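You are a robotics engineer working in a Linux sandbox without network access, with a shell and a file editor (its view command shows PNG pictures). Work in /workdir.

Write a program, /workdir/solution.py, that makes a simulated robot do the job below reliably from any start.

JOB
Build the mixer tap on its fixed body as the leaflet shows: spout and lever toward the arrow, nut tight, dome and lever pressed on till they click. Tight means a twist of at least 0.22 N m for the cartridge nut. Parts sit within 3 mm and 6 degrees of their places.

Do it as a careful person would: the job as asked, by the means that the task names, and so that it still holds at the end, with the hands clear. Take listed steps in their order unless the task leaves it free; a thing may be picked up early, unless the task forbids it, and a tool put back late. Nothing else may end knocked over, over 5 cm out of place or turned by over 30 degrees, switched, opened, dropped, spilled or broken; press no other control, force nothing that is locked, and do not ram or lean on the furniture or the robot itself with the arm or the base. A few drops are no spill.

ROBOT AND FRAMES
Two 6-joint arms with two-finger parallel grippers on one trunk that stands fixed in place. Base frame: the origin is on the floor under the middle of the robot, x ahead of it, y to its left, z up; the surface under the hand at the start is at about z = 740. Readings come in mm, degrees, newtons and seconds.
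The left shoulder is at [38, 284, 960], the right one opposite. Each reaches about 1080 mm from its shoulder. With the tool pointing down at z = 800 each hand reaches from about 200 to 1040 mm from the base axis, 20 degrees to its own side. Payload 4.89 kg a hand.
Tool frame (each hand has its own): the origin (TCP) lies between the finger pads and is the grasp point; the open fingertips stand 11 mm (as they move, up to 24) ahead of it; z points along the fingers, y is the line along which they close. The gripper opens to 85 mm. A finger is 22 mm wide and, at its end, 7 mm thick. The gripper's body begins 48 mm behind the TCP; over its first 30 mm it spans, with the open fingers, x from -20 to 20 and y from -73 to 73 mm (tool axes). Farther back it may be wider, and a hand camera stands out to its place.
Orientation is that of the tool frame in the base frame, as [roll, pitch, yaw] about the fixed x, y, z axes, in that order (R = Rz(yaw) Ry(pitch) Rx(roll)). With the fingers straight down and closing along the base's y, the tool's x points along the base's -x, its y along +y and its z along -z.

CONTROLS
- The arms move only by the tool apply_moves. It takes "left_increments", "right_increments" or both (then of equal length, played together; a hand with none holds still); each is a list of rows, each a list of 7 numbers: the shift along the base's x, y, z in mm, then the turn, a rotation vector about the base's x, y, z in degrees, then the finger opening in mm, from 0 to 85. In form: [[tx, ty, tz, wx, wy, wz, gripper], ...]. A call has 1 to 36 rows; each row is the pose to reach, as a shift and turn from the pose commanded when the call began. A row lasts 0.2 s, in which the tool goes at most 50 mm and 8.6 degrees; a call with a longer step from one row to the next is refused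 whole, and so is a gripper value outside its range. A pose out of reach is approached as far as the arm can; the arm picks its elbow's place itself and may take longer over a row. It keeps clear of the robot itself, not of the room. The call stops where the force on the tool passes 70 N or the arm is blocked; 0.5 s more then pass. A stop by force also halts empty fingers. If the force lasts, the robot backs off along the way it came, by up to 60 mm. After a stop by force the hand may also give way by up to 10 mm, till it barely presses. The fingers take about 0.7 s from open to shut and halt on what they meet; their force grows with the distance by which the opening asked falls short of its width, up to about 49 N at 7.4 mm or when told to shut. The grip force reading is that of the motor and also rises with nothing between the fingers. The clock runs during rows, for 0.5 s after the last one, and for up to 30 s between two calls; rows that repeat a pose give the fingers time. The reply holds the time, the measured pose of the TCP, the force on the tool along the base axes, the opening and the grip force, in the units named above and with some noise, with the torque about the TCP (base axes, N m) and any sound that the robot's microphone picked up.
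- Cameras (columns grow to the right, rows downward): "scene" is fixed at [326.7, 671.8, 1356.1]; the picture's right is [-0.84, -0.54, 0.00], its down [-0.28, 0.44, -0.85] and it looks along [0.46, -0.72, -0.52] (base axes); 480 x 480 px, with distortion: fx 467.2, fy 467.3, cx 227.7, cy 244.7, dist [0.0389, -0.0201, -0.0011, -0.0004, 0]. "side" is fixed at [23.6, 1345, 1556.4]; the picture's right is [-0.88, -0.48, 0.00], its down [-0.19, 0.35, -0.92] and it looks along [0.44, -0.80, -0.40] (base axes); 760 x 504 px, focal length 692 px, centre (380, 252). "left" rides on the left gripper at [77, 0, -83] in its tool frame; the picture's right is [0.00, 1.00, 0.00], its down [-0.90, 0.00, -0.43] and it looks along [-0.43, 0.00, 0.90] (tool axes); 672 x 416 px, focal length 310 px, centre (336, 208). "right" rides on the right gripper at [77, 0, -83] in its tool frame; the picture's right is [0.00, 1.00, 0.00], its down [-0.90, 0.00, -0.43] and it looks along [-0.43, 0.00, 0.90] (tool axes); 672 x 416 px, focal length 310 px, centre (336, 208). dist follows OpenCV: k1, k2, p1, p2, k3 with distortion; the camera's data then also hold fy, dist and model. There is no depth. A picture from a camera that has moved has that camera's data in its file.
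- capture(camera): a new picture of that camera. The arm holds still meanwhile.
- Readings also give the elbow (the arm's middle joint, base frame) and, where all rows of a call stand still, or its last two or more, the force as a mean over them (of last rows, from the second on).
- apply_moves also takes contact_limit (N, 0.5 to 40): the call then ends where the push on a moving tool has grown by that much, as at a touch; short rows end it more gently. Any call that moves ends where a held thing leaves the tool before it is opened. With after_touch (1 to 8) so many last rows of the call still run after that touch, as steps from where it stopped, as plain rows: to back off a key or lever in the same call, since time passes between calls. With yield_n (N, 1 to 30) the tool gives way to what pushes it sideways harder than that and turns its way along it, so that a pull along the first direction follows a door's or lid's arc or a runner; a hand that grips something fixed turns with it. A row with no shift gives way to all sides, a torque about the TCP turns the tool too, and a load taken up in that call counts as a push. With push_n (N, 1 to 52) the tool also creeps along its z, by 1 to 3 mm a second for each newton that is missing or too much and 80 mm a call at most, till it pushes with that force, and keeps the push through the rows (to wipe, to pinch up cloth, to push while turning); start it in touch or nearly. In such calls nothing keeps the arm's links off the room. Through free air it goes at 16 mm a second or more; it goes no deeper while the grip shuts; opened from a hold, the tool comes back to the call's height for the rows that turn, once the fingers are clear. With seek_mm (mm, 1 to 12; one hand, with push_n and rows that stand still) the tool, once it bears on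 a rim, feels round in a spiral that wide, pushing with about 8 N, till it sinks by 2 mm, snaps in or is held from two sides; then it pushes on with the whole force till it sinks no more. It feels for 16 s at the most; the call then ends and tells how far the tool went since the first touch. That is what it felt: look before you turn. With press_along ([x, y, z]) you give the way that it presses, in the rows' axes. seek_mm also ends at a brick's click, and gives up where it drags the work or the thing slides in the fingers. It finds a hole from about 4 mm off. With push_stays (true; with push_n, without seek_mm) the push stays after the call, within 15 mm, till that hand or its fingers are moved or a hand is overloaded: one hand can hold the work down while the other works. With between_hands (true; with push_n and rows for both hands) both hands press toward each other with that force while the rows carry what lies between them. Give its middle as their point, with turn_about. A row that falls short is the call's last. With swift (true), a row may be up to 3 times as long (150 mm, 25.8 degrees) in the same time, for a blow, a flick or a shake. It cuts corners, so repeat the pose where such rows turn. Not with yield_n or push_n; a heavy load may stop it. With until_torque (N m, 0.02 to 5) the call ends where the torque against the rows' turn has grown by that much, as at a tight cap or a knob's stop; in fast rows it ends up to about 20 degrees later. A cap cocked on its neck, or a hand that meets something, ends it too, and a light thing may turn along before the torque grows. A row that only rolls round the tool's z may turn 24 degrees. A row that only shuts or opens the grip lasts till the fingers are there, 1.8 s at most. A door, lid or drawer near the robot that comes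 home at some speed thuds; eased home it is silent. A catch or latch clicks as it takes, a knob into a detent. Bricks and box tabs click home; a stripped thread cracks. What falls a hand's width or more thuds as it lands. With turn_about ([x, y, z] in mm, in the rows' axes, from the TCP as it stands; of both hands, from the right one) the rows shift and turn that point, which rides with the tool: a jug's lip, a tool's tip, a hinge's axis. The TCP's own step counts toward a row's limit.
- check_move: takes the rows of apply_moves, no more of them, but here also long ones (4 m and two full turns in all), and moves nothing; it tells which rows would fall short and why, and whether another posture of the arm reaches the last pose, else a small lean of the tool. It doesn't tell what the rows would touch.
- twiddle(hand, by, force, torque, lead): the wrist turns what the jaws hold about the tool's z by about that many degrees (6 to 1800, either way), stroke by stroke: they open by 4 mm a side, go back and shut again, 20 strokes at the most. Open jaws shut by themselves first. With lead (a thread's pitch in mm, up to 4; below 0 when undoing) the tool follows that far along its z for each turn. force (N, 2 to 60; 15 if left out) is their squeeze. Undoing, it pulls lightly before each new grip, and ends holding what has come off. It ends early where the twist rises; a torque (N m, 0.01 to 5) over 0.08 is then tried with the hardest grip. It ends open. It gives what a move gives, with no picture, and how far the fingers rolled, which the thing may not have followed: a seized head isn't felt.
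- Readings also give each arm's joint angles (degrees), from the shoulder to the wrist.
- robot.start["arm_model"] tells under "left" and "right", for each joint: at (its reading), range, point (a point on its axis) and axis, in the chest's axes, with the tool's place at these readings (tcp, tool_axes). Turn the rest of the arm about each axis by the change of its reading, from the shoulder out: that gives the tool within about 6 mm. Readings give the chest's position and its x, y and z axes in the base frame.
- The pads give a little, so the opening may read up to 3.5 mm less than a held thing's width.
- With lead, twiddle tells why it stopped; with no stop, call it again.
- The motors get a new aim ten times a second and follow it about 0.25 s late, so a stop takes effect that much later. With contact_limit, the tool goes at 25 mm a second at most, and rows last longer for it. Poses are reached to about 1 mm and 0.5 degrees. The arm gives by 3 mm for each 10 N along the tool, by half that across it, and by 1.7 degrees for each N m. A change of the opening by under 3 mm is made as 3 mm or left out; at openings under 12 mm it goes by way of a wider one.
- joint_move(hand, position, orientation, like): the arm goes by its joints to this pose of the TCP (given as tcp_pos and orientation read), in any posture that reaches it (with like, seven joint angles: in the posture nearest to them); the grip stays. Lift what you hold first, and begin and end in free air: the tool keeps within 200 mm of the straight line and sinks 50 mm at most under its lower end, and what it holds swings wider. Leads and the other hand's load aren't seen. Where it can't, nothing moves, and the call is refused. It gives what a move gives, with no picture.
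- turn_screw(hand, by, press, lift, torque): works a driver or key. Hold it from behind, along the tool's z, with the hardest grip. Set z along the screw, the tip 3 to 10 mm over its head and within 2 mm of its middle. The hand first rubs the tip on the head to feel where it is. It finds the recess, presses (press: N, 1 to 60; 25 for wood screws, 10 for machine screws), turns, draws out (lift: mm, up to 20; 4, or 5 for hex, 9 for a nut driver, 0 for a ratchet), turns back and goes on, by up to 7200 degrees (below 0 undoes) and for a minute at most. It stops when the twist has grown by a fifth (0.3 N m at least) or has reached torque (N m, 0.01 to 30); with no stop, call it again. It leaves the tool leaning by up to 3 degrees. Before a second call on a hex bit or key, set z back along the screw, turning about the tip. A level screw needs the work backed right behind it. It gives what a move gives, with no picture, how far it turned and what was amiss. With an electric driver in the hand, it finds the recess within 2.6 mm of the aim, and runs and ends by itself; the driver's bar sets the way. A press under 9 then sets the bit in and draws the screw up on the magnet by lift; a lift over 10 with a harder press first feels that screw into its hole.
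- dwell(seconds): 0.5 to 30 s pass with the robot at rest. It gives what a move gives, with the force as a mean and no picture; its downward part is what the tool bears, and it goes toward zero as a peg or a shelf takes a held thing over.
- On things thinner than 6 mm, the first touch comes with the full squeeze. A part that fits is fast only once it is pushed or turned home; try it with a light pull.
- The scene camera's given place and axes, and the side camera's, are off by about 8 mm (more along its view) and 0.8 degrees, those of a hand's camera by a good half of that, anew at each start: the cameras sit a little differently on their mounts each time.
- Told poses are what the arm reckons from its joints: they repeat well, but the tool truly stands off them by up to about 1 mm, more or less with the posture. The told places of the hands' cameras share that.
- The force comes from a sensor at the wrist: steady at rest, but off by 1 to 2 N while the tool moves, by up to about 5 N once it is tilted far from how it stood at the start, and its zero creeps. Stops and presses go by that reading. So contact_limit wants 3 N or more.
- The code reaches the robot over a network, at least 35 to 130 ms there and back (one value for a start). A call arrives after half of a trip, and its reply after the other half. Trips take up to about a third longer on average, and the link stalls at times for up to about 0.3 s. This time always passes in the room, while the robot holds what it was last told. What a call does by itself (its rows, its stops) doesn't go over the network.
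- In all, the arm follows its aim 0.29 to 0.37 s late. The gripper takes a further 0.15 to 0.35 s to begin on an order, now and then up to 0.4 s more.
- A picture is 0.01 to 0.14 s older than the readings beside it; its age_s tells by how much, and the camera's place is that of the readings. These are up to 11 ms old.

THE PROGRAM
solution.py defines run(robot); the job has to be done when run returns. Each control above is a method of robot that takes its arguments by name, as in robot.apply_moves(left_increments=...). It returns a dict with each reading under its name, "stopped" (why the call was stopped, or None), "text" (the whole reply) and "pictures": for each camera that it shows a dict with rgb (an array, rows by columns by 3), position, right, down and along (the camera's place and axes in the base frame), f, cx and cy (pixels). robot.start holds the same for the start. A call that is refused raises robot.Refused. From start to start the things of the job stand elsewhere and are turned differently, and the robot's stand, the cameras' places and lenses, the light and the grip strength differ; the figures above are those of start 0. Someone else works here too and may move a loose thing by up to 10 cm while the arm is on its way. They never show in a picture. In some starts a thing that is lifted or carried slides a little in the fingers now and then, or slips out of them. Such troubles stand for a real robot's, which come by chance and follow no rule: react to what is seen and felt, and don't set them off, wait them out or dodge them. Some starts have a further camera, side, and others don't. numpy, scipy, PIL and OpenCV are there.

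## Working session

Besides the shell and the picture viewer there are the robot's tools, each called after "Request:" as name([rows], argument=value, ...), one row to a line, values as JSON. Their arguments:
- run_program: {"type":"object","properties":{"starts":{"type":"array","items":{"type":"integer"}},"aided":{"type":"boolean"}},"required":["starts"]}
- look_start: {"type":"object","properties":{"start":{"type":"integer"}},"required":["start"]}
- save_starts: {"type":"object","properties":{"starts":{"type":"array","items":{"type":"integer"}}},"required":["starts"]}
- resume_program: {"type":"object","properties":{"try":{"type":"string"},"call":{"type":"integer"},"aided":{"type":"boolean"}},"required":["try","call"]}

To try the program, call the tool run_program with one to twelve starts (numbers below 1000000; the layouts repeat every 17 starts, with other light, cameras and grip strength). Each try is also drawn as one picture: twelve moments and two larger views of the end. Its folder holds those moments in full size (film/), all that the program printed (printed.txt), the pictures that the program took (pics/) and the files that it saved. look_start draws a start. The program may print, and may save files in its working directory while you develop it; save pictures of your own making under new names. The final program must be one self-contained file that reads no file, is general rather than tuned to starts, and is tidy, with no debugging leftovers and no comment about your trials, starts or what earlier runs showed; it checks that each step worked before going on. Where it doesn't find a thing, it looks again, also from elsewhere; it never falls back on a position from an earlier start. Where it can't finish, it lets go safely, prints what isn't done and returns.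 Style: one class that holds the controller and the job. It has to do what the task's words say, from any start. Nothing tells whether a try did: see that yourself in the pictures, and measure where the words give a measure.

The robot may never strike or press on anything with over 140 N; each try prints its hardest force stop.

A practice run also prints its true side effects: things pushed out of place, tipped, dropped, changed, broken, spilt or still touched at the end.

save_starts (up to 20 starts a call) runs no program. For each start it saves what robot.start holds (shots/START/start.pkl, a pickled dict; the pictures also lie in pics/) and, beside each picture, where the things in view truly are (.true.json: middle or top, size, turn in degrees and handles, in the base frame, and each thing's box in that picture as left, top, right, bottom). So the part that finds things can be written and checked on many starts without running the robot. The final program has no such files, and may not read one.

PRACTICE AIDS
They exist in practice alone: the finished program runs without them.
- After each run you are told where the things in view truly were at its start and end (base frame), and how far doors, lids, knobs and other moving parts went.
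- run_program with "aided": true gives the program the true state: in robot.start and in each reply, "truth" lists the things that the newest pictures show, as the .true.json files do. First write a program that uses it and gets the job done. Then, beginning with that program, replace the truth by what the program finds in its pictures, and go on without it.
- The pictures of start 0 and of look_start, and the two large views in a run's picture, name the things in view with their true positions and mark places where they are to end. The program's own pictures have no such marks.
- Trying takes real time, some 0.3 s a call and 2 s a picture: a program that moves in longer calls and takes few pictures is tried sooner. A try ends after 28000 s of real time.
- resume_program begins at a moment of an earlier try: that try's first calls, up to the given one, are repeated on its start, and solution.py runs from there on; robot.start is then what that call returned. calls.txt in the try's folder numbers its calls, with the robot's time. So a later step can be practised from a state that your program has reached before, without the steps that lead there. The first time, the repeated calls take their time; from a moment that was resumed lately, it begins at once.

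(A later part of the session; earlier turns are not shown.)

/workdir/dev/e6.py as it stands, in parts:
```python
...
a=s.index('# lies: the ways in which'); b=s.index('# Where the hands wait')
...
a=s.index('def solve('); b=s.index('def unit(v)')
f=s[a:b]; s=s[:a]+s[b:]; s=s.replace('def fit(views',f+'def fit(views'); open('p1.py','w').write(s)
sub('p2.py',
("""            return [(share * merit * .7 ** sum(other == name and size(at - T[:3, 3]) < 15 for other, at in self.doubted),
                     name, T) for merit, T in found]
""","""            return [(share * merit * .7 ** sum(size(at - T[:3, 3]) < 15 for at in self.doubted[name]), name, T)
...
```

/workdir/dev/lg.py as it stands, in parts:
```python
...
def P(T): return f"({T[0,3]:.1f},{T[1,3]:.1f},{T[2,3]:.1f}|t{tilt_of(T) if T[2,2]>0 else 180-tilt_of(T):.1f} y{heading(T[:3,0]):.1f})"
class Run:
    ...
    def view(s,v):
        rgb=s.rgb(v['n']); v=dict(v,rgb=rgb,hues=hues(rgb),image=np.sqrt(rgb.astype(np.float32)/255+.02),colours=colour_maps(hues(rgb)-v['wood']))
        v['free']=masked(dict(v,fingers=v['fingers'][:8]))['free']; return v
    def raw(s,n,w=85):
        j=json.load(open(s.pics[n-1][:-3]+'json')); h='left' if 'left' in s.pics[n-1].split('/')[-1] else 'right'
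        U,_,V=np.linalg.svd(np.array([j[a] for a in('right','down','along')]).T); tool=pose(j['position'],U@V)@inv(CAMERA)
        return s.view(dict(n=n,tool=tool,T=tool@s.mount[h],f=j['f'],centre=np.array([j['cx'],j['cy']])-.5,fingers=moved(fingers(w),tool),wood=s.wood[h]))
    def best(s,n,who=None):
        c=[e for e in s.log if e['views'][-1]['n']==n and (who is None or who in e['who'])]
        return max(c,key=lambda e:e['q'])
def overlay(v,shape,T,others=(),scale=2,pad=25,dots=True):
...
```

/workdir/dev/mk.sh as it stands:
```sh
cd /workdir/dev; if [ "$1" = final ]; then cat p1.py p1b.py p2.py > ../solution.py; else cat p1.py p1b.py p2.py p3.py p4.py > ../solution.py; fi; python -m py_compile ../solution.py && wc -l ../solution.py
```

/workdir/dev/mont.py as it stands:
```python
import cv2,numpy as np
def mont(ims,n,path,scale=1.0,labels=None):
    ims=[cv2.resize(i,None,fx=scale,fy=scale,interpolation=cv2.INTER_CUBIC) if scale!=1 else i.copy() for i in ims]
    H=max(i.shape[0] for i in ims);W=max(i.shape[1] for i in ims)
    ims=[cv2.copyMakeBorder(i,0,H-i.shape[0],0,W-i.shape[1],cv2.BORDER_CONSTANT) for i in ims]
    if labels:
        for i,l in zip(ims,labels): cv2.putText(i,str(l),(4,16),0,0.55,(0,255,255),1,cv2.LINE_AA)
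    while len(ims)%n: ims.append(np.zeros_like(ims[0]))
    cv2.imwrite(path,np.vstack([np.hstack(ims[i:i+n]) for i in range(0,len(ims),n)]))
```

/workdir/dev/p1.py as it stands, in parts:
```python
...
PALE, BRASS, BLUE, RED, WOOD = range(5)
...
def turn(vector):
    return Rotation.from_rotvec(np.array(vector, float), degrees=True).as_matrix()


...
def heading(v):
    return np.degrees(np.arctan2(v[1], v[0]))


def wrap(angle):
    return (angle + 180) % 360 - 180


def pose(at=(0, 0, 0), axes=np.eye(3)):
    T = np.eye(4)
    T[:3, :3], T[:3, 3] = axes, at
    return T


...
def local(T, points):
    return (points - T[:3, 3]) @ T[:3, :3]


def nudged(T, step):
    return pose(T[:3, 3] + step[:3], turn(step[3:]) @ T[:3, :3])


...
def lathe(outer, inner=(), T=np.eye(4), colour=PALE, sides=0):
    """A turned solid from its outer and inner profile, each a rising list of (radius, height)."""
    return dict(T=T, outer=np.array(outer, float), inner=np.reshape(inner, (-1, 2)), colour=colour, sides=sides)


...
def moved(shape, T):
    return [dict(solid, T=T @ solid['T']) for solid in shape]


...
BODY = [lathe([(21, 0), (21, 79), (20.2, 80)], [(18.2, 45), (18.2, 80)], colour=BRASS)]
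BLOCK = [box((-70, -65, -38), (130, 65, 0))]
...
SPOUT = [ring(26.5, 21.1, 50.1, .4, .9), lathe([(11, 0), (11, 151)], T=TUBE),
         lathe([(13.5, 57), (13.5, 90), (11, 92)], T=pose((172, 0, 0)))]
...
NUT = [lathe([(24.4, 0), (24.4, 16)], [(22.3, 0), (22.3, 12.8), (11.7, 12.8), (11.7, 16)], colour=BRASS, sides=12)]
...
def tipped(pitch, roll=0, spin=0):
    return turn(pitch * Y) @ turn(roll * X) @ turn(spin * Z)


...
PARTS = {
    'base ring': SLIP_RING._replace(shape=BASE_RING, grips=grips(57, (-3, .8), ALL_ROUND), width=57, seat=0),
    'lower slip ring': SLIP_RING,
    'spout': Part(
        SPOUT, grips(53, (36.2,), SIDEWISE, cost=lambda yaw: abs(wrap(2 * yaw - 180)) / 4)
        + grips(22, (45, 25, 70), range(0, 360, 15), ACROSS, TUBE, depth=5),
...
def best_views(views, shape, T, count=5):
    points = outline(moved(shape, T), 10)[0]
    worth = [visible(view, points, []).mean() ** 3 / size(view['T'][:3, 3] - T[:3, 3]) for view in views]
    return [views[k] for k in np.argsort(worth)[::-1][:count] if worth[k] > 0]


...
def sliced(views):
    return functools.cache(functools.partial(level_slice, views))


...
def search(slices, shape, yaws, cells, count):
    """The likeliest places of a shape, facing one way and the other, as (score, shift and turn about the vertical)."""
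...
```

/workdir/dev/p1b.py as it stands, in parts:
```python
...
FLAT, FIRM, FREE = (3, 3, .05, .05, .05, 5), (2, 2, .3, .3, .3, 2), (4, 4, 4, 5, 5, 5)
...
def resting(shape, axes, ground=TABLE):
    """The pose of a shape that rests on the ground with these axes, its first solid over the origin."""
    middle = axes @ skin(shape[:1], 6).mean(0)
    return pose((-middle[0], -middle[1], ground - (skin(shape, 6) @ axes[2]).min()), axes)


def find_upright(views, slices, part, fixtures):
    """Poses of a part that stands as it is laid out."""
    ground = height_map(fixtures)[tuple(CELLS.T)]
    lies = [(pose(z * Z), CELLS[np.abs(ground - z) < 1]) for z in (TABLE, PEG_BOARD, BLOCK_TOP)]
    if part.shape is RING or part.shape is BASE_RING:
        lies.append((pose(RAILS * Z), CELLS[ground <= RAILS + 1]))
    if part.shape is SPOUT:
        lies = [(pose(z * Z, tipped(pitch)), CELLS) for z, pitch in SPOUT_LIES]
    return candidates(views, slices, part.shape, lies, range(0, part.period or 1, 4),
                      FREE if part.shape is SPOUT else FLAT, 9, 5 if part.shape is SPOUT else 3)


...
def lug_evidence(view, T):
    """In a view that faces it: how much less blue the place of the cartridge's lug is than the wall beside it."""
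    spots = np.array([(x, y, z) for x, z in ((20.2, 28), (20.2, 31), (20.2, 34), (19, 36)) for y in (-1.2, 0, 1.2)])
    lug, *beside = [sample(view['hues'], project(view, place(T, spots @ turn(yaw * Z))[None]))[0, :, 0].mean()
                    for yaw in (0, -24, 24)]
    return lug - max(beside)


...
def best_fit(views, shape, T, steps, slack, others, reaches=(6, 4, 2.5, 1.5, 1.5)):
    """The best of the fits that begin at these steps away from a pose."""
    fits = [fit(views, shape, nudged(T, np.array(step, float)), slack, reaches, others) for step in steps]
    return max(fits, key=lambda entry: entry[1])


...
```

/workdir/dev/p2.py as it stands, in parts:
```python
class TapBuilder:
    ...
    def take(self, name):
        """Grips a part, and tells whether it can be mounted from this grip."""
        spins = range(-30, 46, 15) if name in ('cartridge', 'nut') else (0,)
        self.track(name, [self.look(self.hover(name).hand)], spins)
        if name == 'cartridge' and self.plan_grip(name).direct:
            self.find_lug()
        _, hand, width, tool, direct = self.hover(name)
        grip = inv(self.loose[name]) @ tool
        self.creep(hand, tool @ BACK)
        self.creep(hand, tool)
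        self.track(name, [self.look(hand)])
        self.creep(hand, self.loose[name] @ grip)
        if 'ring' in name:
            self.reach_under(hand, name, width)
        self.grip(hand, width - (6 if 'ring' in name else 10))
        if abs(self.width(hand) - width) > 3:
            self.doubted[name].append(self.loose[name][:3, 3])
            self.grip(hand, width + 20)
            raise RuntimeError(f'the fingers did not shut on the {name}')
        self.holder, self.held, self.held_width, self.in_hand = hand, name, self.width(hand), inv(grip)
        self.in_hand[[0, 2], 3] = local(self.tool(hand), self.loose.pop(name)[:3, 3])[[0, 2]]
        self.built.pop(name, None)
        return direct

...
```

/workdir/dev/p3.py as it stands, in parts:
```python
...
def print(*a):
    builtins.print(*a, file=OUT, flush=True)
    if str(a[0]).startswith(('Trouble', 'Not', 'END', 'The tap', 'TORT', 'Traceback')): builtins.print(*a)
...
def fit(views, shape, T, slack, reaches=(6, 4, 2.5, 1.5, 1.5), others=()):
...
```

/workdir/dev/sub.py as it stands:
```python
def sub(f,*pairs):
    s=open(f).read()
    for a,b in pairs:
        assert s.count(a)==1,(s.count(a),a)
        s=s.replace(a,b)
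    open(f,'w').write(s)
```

```bash
cd /workdir/dev; cat > t_e.py <<'E'
from lg import *
r=Run('76')
for n in (45,49):
    e=r.best(n,'track'); views=[r.view(v) for v in e['views']]
    for spin in np.arange(-45,45,7.5):
        T,q=fit(views,e['shape'],nudged(e['T'],np.array([0,0,0,0,0,spin])),FLAT,(9,6,4,2.5,1.5),e['others']); print(n,spin,P(T),f'{q:.3f}')
    if n==49:
        T,q=best_fit(views,e['shape'],e['T0'],[(0,0,0,0,0,s) for s in range(-30,46,15)],FLAT,e['others'],(9,6,4,2.5,1.5))
        sides=[T@pose(axes=turn(y*Z)) for y in (0,90,180,270)]
        print(P(T),[round(float(lug_evidence(max(views,key=lambda v: local(S,v['T'][:3,3])[0]),S)),2) for S in sides])
E
python t_e.py
```

```text
45 -45.0 (560.1,99.9,740.0|t0.0 y-150.6) 0.577
45 -37.5 (560.2,100.0,740.0|t0.0 y-143.8) 0.561
45 -30.0 (560.2,99.9,740.0|t0.0 y-135.2) 0.575
45 -22.5 (560.1,99.9,740.0|t0.0 y-127.7) 0.585
45 -15.0 (560.2,99.9,740.0|t0.0 y-116.2) 0.590
45 -7.5 (560.2,100.0,740.0|t0.0 y-113.7) 0.608
45 0.0 (560.2,100.0,740.0|t0.0 y-105.3) 0.593
45 7.5 (560.2,100.0,740.0|t0.0 y-97.5) 0.603
45 15.0 (560.2,99.9,740.0|t0.0 y-86.8) 0.612
45 22.5 (560.2,99.9,740.0|t0.0 y-78.7) 0.676
45 30.0 (560.0,99.8,740.0|t0.0 y-77.4) 0.689
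45 37.5 (560.1,99.9,740.0|t0.0 y-69.4) 0.635
49 -45.0 (559.9,99.8,740.0|t0.0 y-144.4) 0.629
49 -37.5 (559.9,99.8,740.0|t0.0 y-141.4) 0.617
49 -30.0 (559.9,99.8,740.0|t0.0 y-128.2) 0.611
49 -22.5 (559.9,99.8,740.0|t0.0 y-120.2) 0.594
49 -15.0 (559.9,99.8,740.0|t0.0 y-93.2) 0.610
49 -7.5 (559.9,99.8,740.0|t0.0 y-92.1) 0.621
49 0.0 (559.9,99.7,740.0|t0.0 y-84.5) 0.658
49 7.5 (559.9,99.8,740.0|t0.0 y-77.1) 0.701
49 15.0 (559.9,99.8,740.0|t0.0 y-76.8) 0.703
49 22.5 (559.9,99.8,740.0|t0.0 y-76.4) 0.703
49 30.0 (559.9,99.8,740.0|t0.0 y-68.3) 0.670
49 37.5 (559.9,99.8,740.0|t0.0 y-60.3) 0.640
(559.9,99.8,740.0|t0.0 y-76.6) [-0.32, -0.21, -0.56, -0.59]
```

```bash
cd /workdir/dev; python - <<'E'
from sub import sub
sub('p2.py',("spins = range(-30, 46, 15) if name in","spins = range(0, PARTS[name].period, 15) if name in"))
E
cat > t_e.py <<'E'
from lg import *
import re
for tag in ['70','71','72','73','74','75','76','78','79','80','81','68','69']:
    r=Run(tag); L=open(r.d+'/log.txt').read()
    for m in re.finditer(r"track x6 pic\[(\d+)\][^\n]*\n[^\n]*\n   track x1 pic\[\d+, [^\n]*y([\d.-]+)\)\n"+r"   lug (\S+)\n"*4,L):
        n=int(m[1]); e=[e for e in r.log if e['views'][-1]['n']==n and e['who']=='track'][0]; views=[r.view(v) for v in e['views']]
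        T,q=best_fit(views,e['shape'],e['T0'],[(0,0,0,0,0,s) for s in range(0,360,15)],FLAT,e['others'],(9,6,4,2.5,1.5))
        true=float(m[2])+90*np.argmax([float(m[k]) for k in range(3,7)]); print(tag,n,f'{q:.2f} {heading(T[:3,0]):.1f} later {wrap(true):.1f}  err {wrap(heading(T[:3,0])-true):.1f}')
E
python t_e.py; sh mk.sh
```

```text
70 45 0.53 171.8 later 173.2  err -1.4
71 45 0.78 -150.6 later -149.8  err -0.8
72 46 0.74 151.0 later 151.5  err -0.5
73 51 0.75 -162.8 later -162.7  err -0.1
74 67 0.52 -98.8 later -98.4  err -0.4
75 45 0.59 -26.5 later 62.9  err -89.4
76 45 0.69 -77.4 later 87.2  err -164.6
76 67 0.72 -77.5 later -77.3  err -0.2
78 42 0.77 143.2 later 141.9  err 1.3
79 45 0.65 -102.7 later -101.9  err -0.8
80 45 0.87 -152.4 later -151.6  err -0.8
81 42 0.72 56.5 later 53.6  err 2.9
68 94 0.45 50.2 later 49.5  err 0.7
69 42 0.82 -18.9 later -17.4  err -1.5
1470 ../solution.py
```

```bash
cd /workdir/dev; cat > p4.py <<'E'
TORTURE = {'nut': [('drop', 600, -20, 60, (0, -75, 0)), ('drop', 600, 330, 60, (0, -80, 0)), ('drop', 620, -60, 60, (0, -84, 0))],
           'dome': [('drop', 600, -20, 60, (0, -60, 0)), ('drop', 600, 330, 60, (0, -80, 0))]}; DONE = []
E
sh mk.sh
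```

```text
1471 ../solution.py
```

Request:
run_program(starts=[82])

```text
start 82: the program ran to its end; ended at 1989 s after 826 calls; force stops 0; side effects: none; picture: runs/032_start82/film.png
truly, at the start (base frame, mm): base ring middle [668.0, -35.0, 765.0], turned -68.0 degrees; slip ring middle [700.0, -113.0, 763.0], turned -68.0 degrees; slip ring middle [732.0, -192.0, 763.0], turned -68.0 degrees; swivel spout middle [858.0, 493.0, 804.0], turned 176.0 degrees; tap cartridge middle [899.0, -4.0, 775.0], turned 103.0 degrees; cartridge nut middle [926.0, 115.0, 748.0], turned 172.0 degrees; dome cover middle [844.0, -134.0, 754.0], turned -6.0 degrees; tap lever middle [863.0, 328.0, 759.0], turned -168.0 degrees
truly, at the end (base frame, mm): base ring middle [775.0, 120.0, 782.0], turned -10.0 degrees; slip ring middle [775.0, 120.0, 842.0], turned 4.0 degrees; slip ring middle [775.0, 120.0, 788.0], turned -55.0 degrees; swivel spout middle [775.0, 200.0, 836.0], turned -90.0 degrees; tap cartridge middle [774.0, 120.0, 857.0], turned -90.0 degrees; cartridge nut middle [775.0, 120.0, 856.0], turned -52.0 degrees; dome cover middle [775.0, 120.0, 859.0], turned 36.0 degrees; tap lever middle [775.0, 164.0, 894.0], turned -90.0 degrees; spout peg middle [833.0, 495.0, 775.0], turned -94.0 degrees
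TORTURE nut drop [600, -20, 60, (0, -75, 0)]
Trouble with the nut: the nut left the fingers.
TORTURE nut drop [600, 330, 60, (0, -80, 0)]
Trouble with the nut: tortured.
TORTURE nut drop [620, -60, 60, (0, -84, 0)]
Trouble with the nut: tortured.
Trouble with the dome: the dome left the fingers.
TORTURE dome drop [600, -20, 60, (0, -60, 0)]
Trouble with the dome: tortured.
TORTURE dome drop [600, 330, 60, (0, -80, 0)]
Trouble with the dome: tortured.
Not done: []
END t=1989 cpu=523 pics=206 troubles=6
```

```bash
cd /workdir/dev; sed -n '/TORTURE nut/,$p' ../runs/032_start82/log.txt | grep -E "SLIP|TORT|fallen|plan|down \(|track|shut" | cut -c1-200 | uniq | head -120
```

```text
TORTURE nut drop [600, -20, 60, (0, -75, 0)]
   SLIP at [577.9, -7.0, 876.5]
   fallen ['nut'] 0.94(632.3,33.4,740.0|t0.9 y-47.5) 0.94(632.3,33.4,740.0|t0.9 y72.5) 0.67(632.0,33.6,740.0|t1.4 y5.0)
   plan left c2 w49 (632.2,33.3,763.6|l0.0 y114.3) direct=True
   track x2 pic[80] q0.72 d[-0.17 -0.15 -0.   -0.   -0.    1.49] -> (632.0,33.1,740.0|t0.0 y10.8)
   plan left c2 w49 (632.0,33.1,763.6|l0.0 y115.8) direct=True
   track x1 pic[81] q0.75 d[-0.2   0.32 -0.   -0.   -0.    1.12] -> (631.8,33.4,740.0|t0.0 y11.9)
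   shut w49.1 f36.9 F[1.2, 0.4, 0.8]
TORTURE nut drop [600, 330, 60, (0, -80, 0)]
   fallen ['nut'] 0.69(550.8,329.2,753.0|t179.5 y-164.7) 0.68(550.8,329.2,752.9|t179.7 y135.4) 0.54(551.1,328.6,735.8|t5.9 y-164.6)
   plan left c0 w49 (550.3,329.6,763.6|l0.0 y90.7) direct=True
   track x2 pic[99] q0.55 d[-0.57 -4.57 -0.    0.   -0.    0.81] -> (549.8,325.1,740.0|t0.0 y16.5)
   plan left c0 w49 (549.8,325.1,763.6|l0.0 y91.5) direct=True
   track x26 pic[100] q0.48 d[ 0.2  -1.99 -0.   -0.   -0.   -0.96] -> (550.0,329.1,740.0|t0.0 y15.5)
   shut w48.4 f33.6 F[1.4, -0.7, -0.6]
TORTURE nut drop [620, -60, 60, (0, -84, 0)]
   fallen ['nut'] 0.87(552.5,-61.9,740.0|t1.4 y-47.0) 0.87(552.5,-61.9,740.0|t1.4 y133.0) 0.64(552.4,-61.6,740.1|t2.7 y12.7)
   plan left c1 w49 (552.8,-62.1,763.6|l0.0 y175.6) direct=True
   track x2 pic[118] q0.79 d[ 0.85  0.32  0.    0.   -0.    1.09] -> (553.6,-61.7,740.0|t0.0 y11.7)
   plan left c1 w49 (553.6,-61.7,763.6|l0.0 y176.7) direct=True
   track x1 pic[119] q0.71 d[ 0.28 -0.01 -0.   -0.   -0.    0.46] -> (553.9,-61.7,740.0|t0.0 y12.2)
   shut w49.1 f34.2 F[0.7, -1.0, 1.3]
   plan right c70 w56 (845.0,-134.7,762.8|l0.0 y150.0) direct=False
   track x1 pic[124] q0.75 d[-1.63  0.74 -0.    0.   -0.    0.  ] -> (843.4,-134.0,740.0|t0.0 y0.0)
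   plan right c70 w56 (843.4,-134.0,762.8|l0.0 y150.0) direct=False
   track x1 pic[125] q0.75 d[-0.23  0.15 -0.01 -0.   -0.01  0.01] -> (843.1,-133.8,740.0|t0.0 y0.0)
   shut w55.1 f30.6 F[0.3, 0.2, -0.2]
put_down () [477] t=1190 cpu=296
   SLIP at [843.1, -133.4, 815.3]
   fallen ['dome'] 0.59(934.8,-175.6,767.3|t178.4 y150.0) 0.56(934.9,-175.7,766.7|t177.1 y-135.0) 0.46(935.0,-175.7,767.0|t177.8 y150.3)
   plan right c520 w56 (924.6,-173.0,773.9|l46.8 y163.9) direct=False
   track x1 pic[143] q0.55 d[-0.13 -0.51 -0.03 -0.02 -0.03 -0.01] -> (934.7,-176.1,767.3|t178.5 y150.0)
   plan right c520 w56 (924.5,-173.5,773.9|l46.8 y164.0) direct=False
   track x1 pic[144] q0.63 d[ 0.15  0.1  -0.07 -0.07 -0.09 -0.04] -> (934.8,-176.0,767.2|t178.6 y149.9)
   shut w54.9 f34.7 F[-1.6, -0.6, 1.0]
put_down () [535] t=1335 cpu=371
   down (480.2,480.0,1029.7|l0.2 y-0.4) (599.6,-203.8,803.8|l42.1 y148.6) dome(572.9,-187.5,768.5|t90.0 y60.0)
   plan left c163 w56 (551.8,-175.2,779.2|l42.0 y-30.0) direct=False
   track x1 pic[146] q0.54 d[ 1.41  0.91 -0.25 -0.05 -0.09 -0.48] -> (574.3,-186.5,768.2|t90.1 y59.9)
   plan left c163 w56 (553.3,-174.1,778.9|l42.1 y-30.5) direct=False
   track x1 pic[147] q0.54 d[ 1.15 -0.16 -0.41 -0.05 -0.09  1.21] -> (575.5,-186.7,767.8|t90.2 y61.5)
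   shut w55.1 f31.8 F[0.0, 0.4, 0.6]
put_down () [557] t=1383 cpu=374
   down (594.8,-170.4,788.1|l48.1 y15.9) (480.2,-449.2,1029.5|l0.3 y0.1) dome(560.0,-180.0,740.0|t0.0 y30.0)
   plan left c0 w56 (560.0,-180.0,762.8|l0.0 y-165.0) direct=True
   track x1 pic[149] q0.69 d[ 0.03 -0.45 -0.    0.   -0.   -0.  ] -> (560.0,-180.5,740.0|t0.0 y30.0)
   plan left c0 w56 (560.0,-180.5,762.8|l0.0 y-165.0) direct=True
   track x1 pic[150] q0.71 d[ 0.13  0.34 -0.01  0.   -0.01  0.  ] -> (560.2,-180.1,740.0|t0.0 y30.0)
   shut w55.6 f31.8 F[0.9, -0.9, 1.6]
TORTURE dome drop [600, -20, 60, (0, -60, 0)]
   fallen ['dome'] 0.76(468.7,-26.5,766.7|t176.8 y45.0) 0.74(468.8,-26.6,766.7|t176.6 y-150.0) 0.66(468.3,-26.1,767.0|t176.9 y-15.1)
   plan left c518 w56 (459.8,-31.8,773.7|l44.9 y-151.1) direct=False
   track x1 pic[168] q0.39 d[ 1.74  0.5  -0.    0.03 -0.   -0.08] -> (470.5,-26.0,766.7|t176.8 y45.0)
   plan left c518 w56 (461.6,-31.3,773.7|l45.0 y-151.2) direct=False
   track x1 pic[169] q0.50 d[-1.37 -0.41 -0.26 -0.02 -0.04  0.05] -> (469.1,-26.4,766.5|t176.8 y45.0)
   shut w55.6 f38.6 F[-0.5, -0.2, 1.0]
put_down () [640] t=1585 cpu=438
   down (500.7,-16.3,802.6|l44.2 y-151.6) (479.5,-449.9,1029.5|l0.1 y0.0) dome(472.9,-32.5,768.1|t90.0 y120.0)
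   plan left c164 w56 (451.8,-44.8,778.8|l42.0 y30.0) direct=False
   track x1 pic[171] q0.59 d[ 2.01 -0.05 -0.23  0.06 -0.1   0.78] -> (474.9,-32.6,767.9|t90.1 y120.3)
   plan left c164 w56 (453.9,-45.1,778.6|l42.1 y30.8) direct=False
   track x1 pic[172] q0.71 d[ 0.51  0.62 -0.39  0.05 -0.08 -0.27] -> (475.4,-32.0,767.5|t90.2 y119.7)
   shut w55.1 f38.4 F[-0.3, -0.3, 0.9]
put_down () [660] t=1632 cpu=445
   down (516.1,-30.5,789.3|l48.0 y16.1) (479.5,-449.9,1029.5|l0.1 y0.0) dome(480.0,-40.0,740.0|t0.0 y180.0)
   plan left c0 w56 (480.0,-40.0,762.8|l0.0 y-105.0) direct=True
   track x1 pic[174] q0.74 d[ 0.43 -0.53 -0.    0.   -0.    0.  ] -> (480.4,-40.5,740.0|t0.0 y-180.0)
   plan left c0 w56 (480.4,-40.5,762.8|l0.0 y-105.0) direct=True
   track x1 pic[175] q0.70 d[ 0.01 -0.01 -0.01  0.01 -0.01 -0.  ] -> (480.4,-40.5,740.0|t0.0 y180.0)
   shut w55.9 f33.5 F[1.0, -1.7, 0.9]
TORTURE dome drop [600, 330, 60, (0, -80, 0)]
   fallen ['dome'] 0.82(672.8,326.0,740.9|t1.4 y-75.0) 0.80(672.8,326.0,740.9|t1.5 y15.0) 0.58(672.7,326.0,740.7|t1.6 y15.0)
   plan left c0 w56 (673.1,325.6,762.8|l0.0 y-60.0) direct=True
   track x1 pic[193] q0.71 d[-0.47 -0.19 -0.    0.    0.   -0.  ] -> (672.6,325.4,740.0|t0.0 y-0.0)
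   plan left c0 w56 (672.6,325.4,762.8|l0.0 y-60.0) direct=True
   track x1 pic[194] q0.75 d[ 0.19 -0.06 -0.01  0.01  0.   -0.01] -> (672.8,325.3,740.0|t0.0 y-0.0)
   shut w55.9 f32.8 F[1.4, 0.0, 0.4]
   plan left c123 w43.6 (824.4,320.1,767.6|l24.0 y-158.5) direct=False
   plan left c2 w43.6 (821.2,318.8,765.0|l0.0 y11.5) direct=True
   track x1 pic[199] q0.61 d[-0.52 -0.03 -0.    0.    0.    0.18] -> (820.6,318.8,740.0|t0.0 y11.6)
   plan left c2 w43.6 (820.6,318.8,765.0|l0.0 y11.6) direct=True
   track x1 pic[200] q0.72 d[ 0.43  0.18 -0.   -0.    0.   -0.1 ] -> (821.1,318.9,740.0|t0.0 y11.5)
   shut w43.7 f35.8 F[1.8, -2.0, 0.1]
```

```bash
cd /workdir/dev; sed -n '/TORTURE nut drop \[600, 330/,/TORTURE nut drop \[620/p' ../runs/032_start82/log.txt | grep -E "nut" | cut -c1-230; python lg.py 82 3 3 99:track 100:track 118:track
```

```text
TORTURE nut drop [600, 330, 60, (0, -80, 0)]
Trouble with the nut: tortured.
   upright ['nut'] 0.65(550.3,329.6,740.0|t0.0 y15.7) 0.44(552.8,327.7,740.0|t0.0 y10.5) 0.09(850.8,-143.6,740.0|t0.0 y-0.8)
   fallen ['nut'] 0.69(550.8,329.2,753.0|t179.5 y-164.7) 0.68(550.8,329.2,752.9|t179.7 y135.4) 0.54(551.1,328.6,735.8|t5.9 y-164.6)
   body (776.1,120.1,778.0|t0.0 y89.9) dome(844.7,-134.6,740.0|t0.0 y-0.0) lever(820.9,318.8,740.0|t0.0 y11.6) nut(550.3,329.6,740.0|t0.0 y15.7) ['base ring', 'lower slip ring', 'spout', 'upper slip ring', 'cartridge']
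take ('nut',) [373] t=810 cpu=227
TORTURE nut drop [620, -60, 60, (0, -84, 0)]
```

View /tmp/a.png

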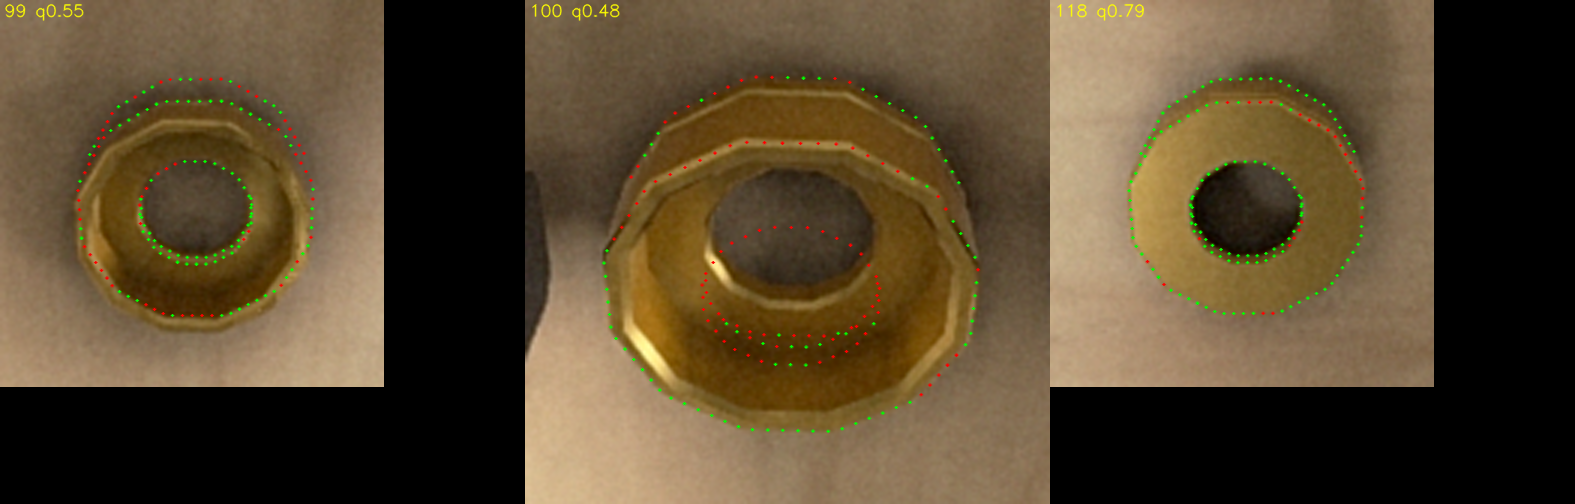

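```bash
cd /workdir/dev; cat > t_nut.py <<'E'
from lg import *
r=Run('82'); FL=pose((550.3,329.2,756),turn(15.5*Z)@turn(180*X))
sets=[([r.view(r.best(n,'track')['views'][0])],FL) for n in (99,100)]
V=[r.raw(n) for n in range(82,99)]; sets.append((best_views(V,NUT,FL),FL))
for n in (118,119,81): e=r.best(n,'track'); sets.append(([r.view(e['views'][0])],e['T']))
V2=[r.raw(n) for n in range(101,118)]; sets.append((best_views(V2,NUT,sets[3][1]),sets[3][1]))
def model(p):
    R,H,ri,f,rh,b,bi,bh=p
    o=[(R-b,0),(R,b),(R,H-b),(R-b,H)] if b>.05 else [(R,0),(R,H)]
    i=([(ri+bi,0),(ri,bi)] if bi>.05 else [(ri,0)])+[(ri,f)]+([(rh+bh,f),(rh,f+bh)] if bh>.05 else [(rh,f)])+[(rh,H)]
    return [lathe(o,i,colour=BRASS,sides=12)]
def f(p,show=False):
    out=[fit(v,model(p),T,FLAT,(4,2.5,1.5,1.5)) for v,T in sets]
    if show:
        print(p,np.array([q for _,q in out])); mont([overlay(v[0],model(p),T,[],4) for (v,_),(T,q) in zip(sets,out)],4,'/tmp/a.png')
    return np.mean([q for _,q in out])
p=np.array([24.4,16,22.3,12.8,11.7,0,0,0]); best=f(p,1)
for s in (.8,.4,.2):
    for i in [2,3,4,0,5,6,7]*2:
        for d in (s,-s):
            while True:
                q=p.copy(); q[i]+=d
                if q[i]<0: break
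                v=f(q)
                if v>best+.002: p,best=q,v
                else: break
f(p,1)
E
time python t_nut.py
```

```text
[24.4 16.  22.3 12.8 11.7  0.   0.   0. ] [0.61 0.63 0.76 0.79 0.71 0.76 0.74]
[24.8 16.  22.3 12.8 11.7  0.8  0.   0. ] [0.64 0.75 0.72 0.79 0.83 0.86 0.74]
real	0m41.131s
user	0m39.630s
sys	0m0.409s
```

View /tmp/a.png

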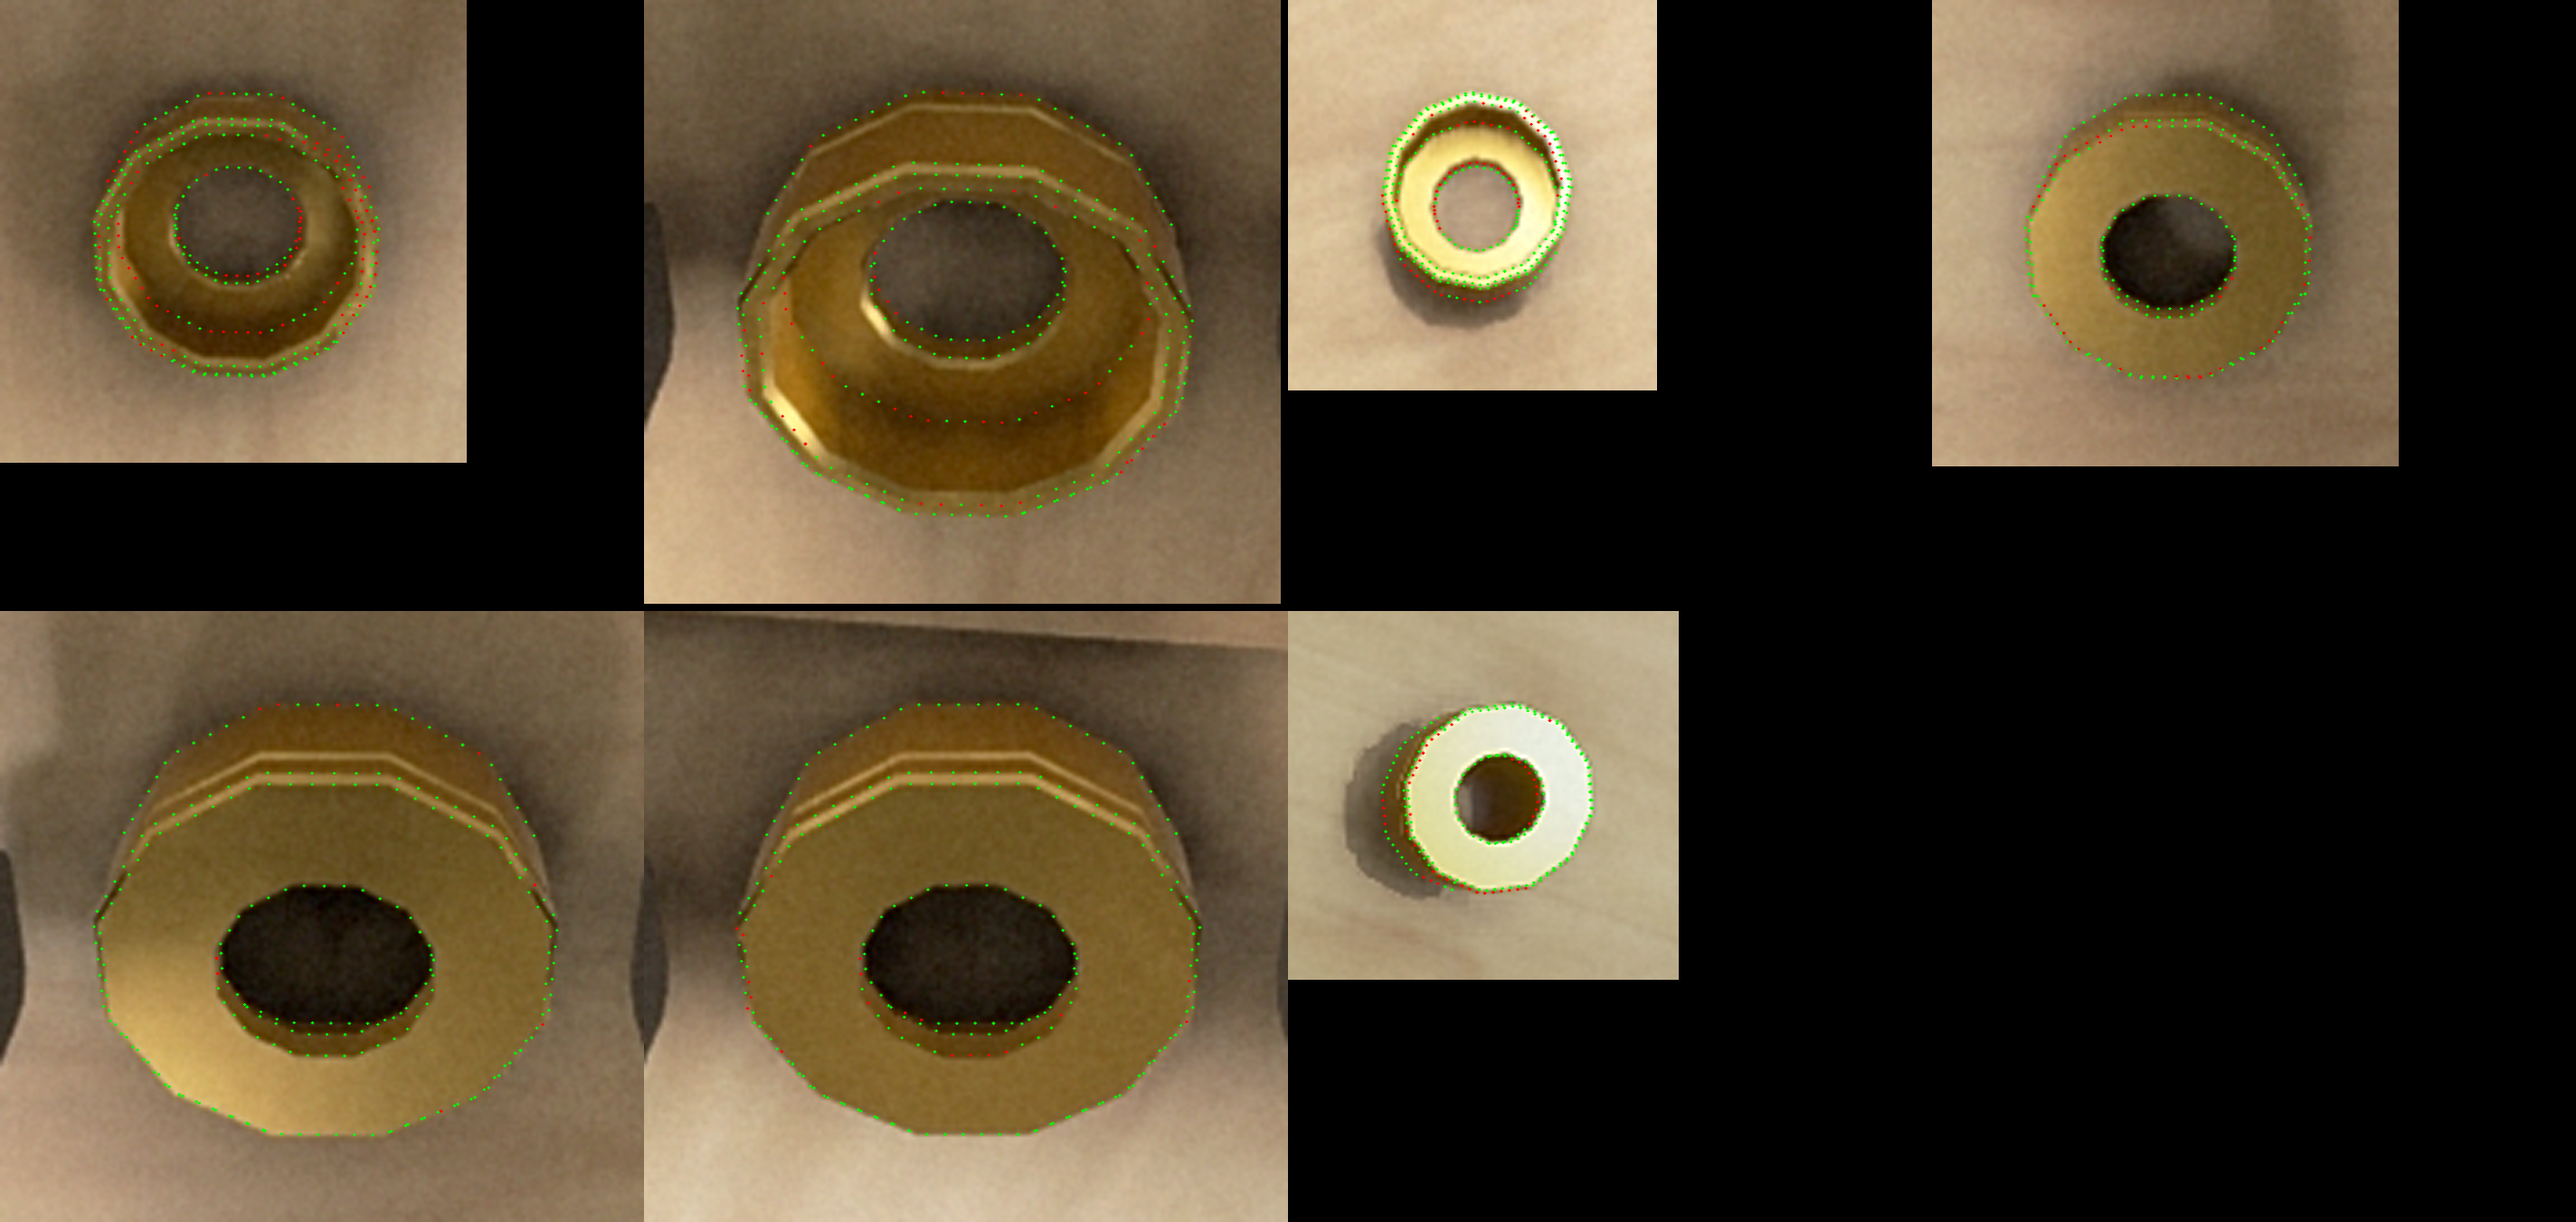

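```bash
cd /workdir/dev; python - <<'E'
from sub import sub
sub('p1b.py',
('''    """Poses of a part that stands as it is laid out."""
''','''    """Poses of a part that stands as it is laid out. A nut looks much the same upside down, so that is tried too."""
'''),
('''    if part.shape is SPOUT:
        lies =''','''    if part.shape is NUT:
        lies += [(resting(NUT, tipped(180), T[2, 3]), cells) for T, cells in lies]
    if part.shape is SPOUT:
        lies ='''),
('''range(0, part.period or 1, 4),
                      FREE if part.shape is SPOUT else FLAT, 9, 5 if part.shape is SPOUT else 3)''',
'''range(0, part.period or 1, 4),
                      FREE if part.shape is SPOUT else FLAT, 10, 5)'''))
E
cat > t_e.py <<'E'
from t_reg import *
import re
def job2(a):
    tag,first=a; r=Run(tag); views=[r.raw(n) for n in range(first,first+17)]; s=sliced(views)
    body=re.search(r'body \(([\d.-]+),([\d.-]+),([\d.-]+)\|t0.0 y([\d.-]+)\)',open(r.d+'/log.txt').read()); b=[float(v) for v in body.groups()]
    c=find_upright(views,s,PARTS['nut'],moved(BLOCK+BODY,pose(b[:3],turn(b[3]*Z))))
    return f'{tag} {first} '+' '.join(f'{m:.2f}{P(T)}' for m,T in c[:5])
if __name__=='__main__':
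    jobs=[('82',n) for n in (1,63,82,101)]+[(t,1) for t in '66 67 68 69 70 71 72 73 74 75 76 78 79 80 81'.split()]
    with Pool(2) as p:
        for s in p.imap(job2,jobs): print(s,flush=True)
E
python t_e.py
```

```text
82 1 0.98(927,115,740|t0 y21) 0.92(927,115,740|t0 y12) 0.55(927,115,756|t180 y-159) 0.51(927,115,756|t180 y-168) 0.25(735,-191,756|t180 y-163)
82 63 0.92(632,33,740|t0 y9) 0.91(632,33,740|t0 y15) 0.52(631,33,756|t180 y-164) 0.52(631,33,756|t180 y-171) 0.10(850,-138,740|t0 y12)
82 82 0.93(550,330,756|t180 y-166) 0.92(550,330,756|t180 y-165) 0.65(550,330,740|t0 y16) 0.44(553,328,740|t0 y11) 0.09(851,-144,740|t0 y-1)
82 101 0.85(553,-62,740|t0 y11) 0.83(553,-62,740|t0 y15) 0.54(553,-62,756|t180 y-168) 0.54(553,-62,756|t180 y-165) 0.09(850,-138,756|t180 y-175)
66 1 0.06(746,568,756|t180 y-174) 0.06(790,453,756|t180 y-177) 0.06(746,568,756|t180 y-158) 0.06(790,452,756|t180 y-164) 0.05(746,568,740|t0 y23)
67 1 1.01(819,58,740|t0 y6) 0.92(819,58,740|t0 y17) 0.50(819,58,756|t180 y-176) 0.45(819,58,756|t180 y-160) 0.18(690,-139,756|t180 y-157)
68 1 0.88(927,-81,740|t0 y21) 0.85(927,-81,740|t0 y9) 0.49(927,-81,756|t180 y-159) 0.48(927,-82,756|t180 y-164) 0.19(818,-209,756|t180 y-160)
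69 1 1.13(787,-85,740|t0 y6) 1.11(787,-85,740|t0 y34) 0.62(787,-85,756|t180 y-174) 0.56(787,-85,756|t180 y-163) 0.23(512,-121,756|t180 y-159)
70 1 0.66(872,178,740|t0 y17) 0.65(872,178,740|t0 y12) 0.35(872,178,756|t180 y-163) 0.35(872,178,756|t180 y-168) 0.19(686,-86,740|t0 y27)
71 1 1.12(923,237,740|t0 y10) 1.07(923,237,740|t0 y16) 0.57(923,237,756|t180 y-170) 0.57(923,237,756|t180 y-164) 0.21(734,-165,740|t0 y-0)
72 1 0.84(837,186,740|t0 y-2) 0.83(837,186,740|t0 y28) 0.47(837,186,756|t180 y178) 0.46(837,186,756|t180 y-154) 0.22(634,-137,740|t0 y17)
73 1 0.81(883,-125,740|t0 y20) 0.79(883,-125,740|t0 y14) 0.48(883,-125,756|t180 y-160) 0.45(883,-124,756|t180 y-175) 0.19(727,72,794|t180 y-174)
74 1 1.15(825,-268,740|t0 y9) 1.11(825,-268,740|t0 y14) 0.62(825,-268,756|t180 y-175) 0.62(825,-268,756|t180 y-166) 0.26(707,-182,756|t180 y-156)
75 1 0.81(557,-6,740|t0 y1) 0.77(557,-6,740|t0 y27) 0.50(557,-6,756|t180 y-179) 0.48(557,-6,756|t180 y-152) 0.18(737,-228,756|t180 y-180)
76 1 1.22(800,-209,740|t0 y24) 1.20(800,-209,740|t0 y-4) 0.65(800,-209,756|t180 y-156) 0.63(800,-209,756|t180 y176) 0.25(697,-178,756|t180 y-159)
78 1 1.18(722,-111,740|t0 y4) 1.16(722,-111,740|t0 y33) 0.66(722,-111,756|t180 y-177) 0.60(722,-111,756|t180 y-157) 0.26(524,-108,756|t180 y-162)
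79 1 0.86(613,117,740|t0 y6) 0.80(613,117,740|t0 y15) 0.47(613,117,756|t180 y-176) 0.45(613,117,756|t180 y-161) 0.19(726,-194,740|t0 y8)
80 1 1.02(832,-11,740|t0 y6) 0.97(832,-11,740|t0 y22) 0.56(832,-10,756|t180 y-179) 0.53(831,-11,756|t180 y-159) 0.22(689,-109,740|t0 y1)
81 1 0.97(831,232,740|t0 y22) 0.89(831,232,740|t0 y10) 0.52(830,232,756|t180 y-158) 0.52(830,232,756|t180 y175) 0.17(642,-51,740|t0 y29)
```

```bash
cd /workdir/dev; ls; cat p4.py; cat mk.sh; wc -l p1.py p1b.py p2.py p3.py; awk 'length>120' p1.py p1b.py p2.py
```

```text
ba.pkl
base.py
body.pkl
cal.py
close.py
core.py
data.py
det.py
e1.py
e2.py
e3.py
e4.py
e5.py
e6.py
lg.py
mech0.py
mech1.py
mk.sh
mont.py
old
p1.py
p1b.py
p2.py
p3.py
p4.py
pad.pkl
q.pkl
shapes.py
sol_020.py
sub.py
t_alpha.py
t_b.py
t_body.py
t_cal2.py
t_col.py
t_det.py
t_det2.py
t_dim.py
t_e.py
t_fall.py
t_geo.py
t_geo2.py
t_geo3.py
t_hold.py
t_l2.py
t_lay.py
t_leaf.py
t_lies.py
t_lodge.py
t_lv.py
t_map.py
t_map2.py
t_mask.py
t_nut.py
t_ontap.py
t_opt.py
t_p1.py
t_pad.py
t_pad2.py
t_parts.py
t_peg.py
t_plan.py
t_reg.py
t_skew.py
tomo.py
tr.py
vis.py
TORTURE = {'nut': [('drop', 600, -20, 60, (0, -75, 0)), ('drop', 600, 330, 60, (0, -80, 0)), ('drop', 620, -60, 60, (0, -84, 0))],
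           'dome': [('drop', 600, -20, 60, (0, -60, 0)), ('drop', 600, 330, 60, (0, -80, 0))]}; DONE = []
cd /workdir/dev; if [ "$1" = final ]; then cat p1.py p1b.py p2.py > ../solution.py; else cat p1.py p1b.py p2.py p3.py p4.py > ../solution.py; fi; python -m py_compile ../solution.py && wc -l ../solution.py
  614 p1.py
  163 p1b.py
  588 p2.py
  106 p3.py
 1471 total
```

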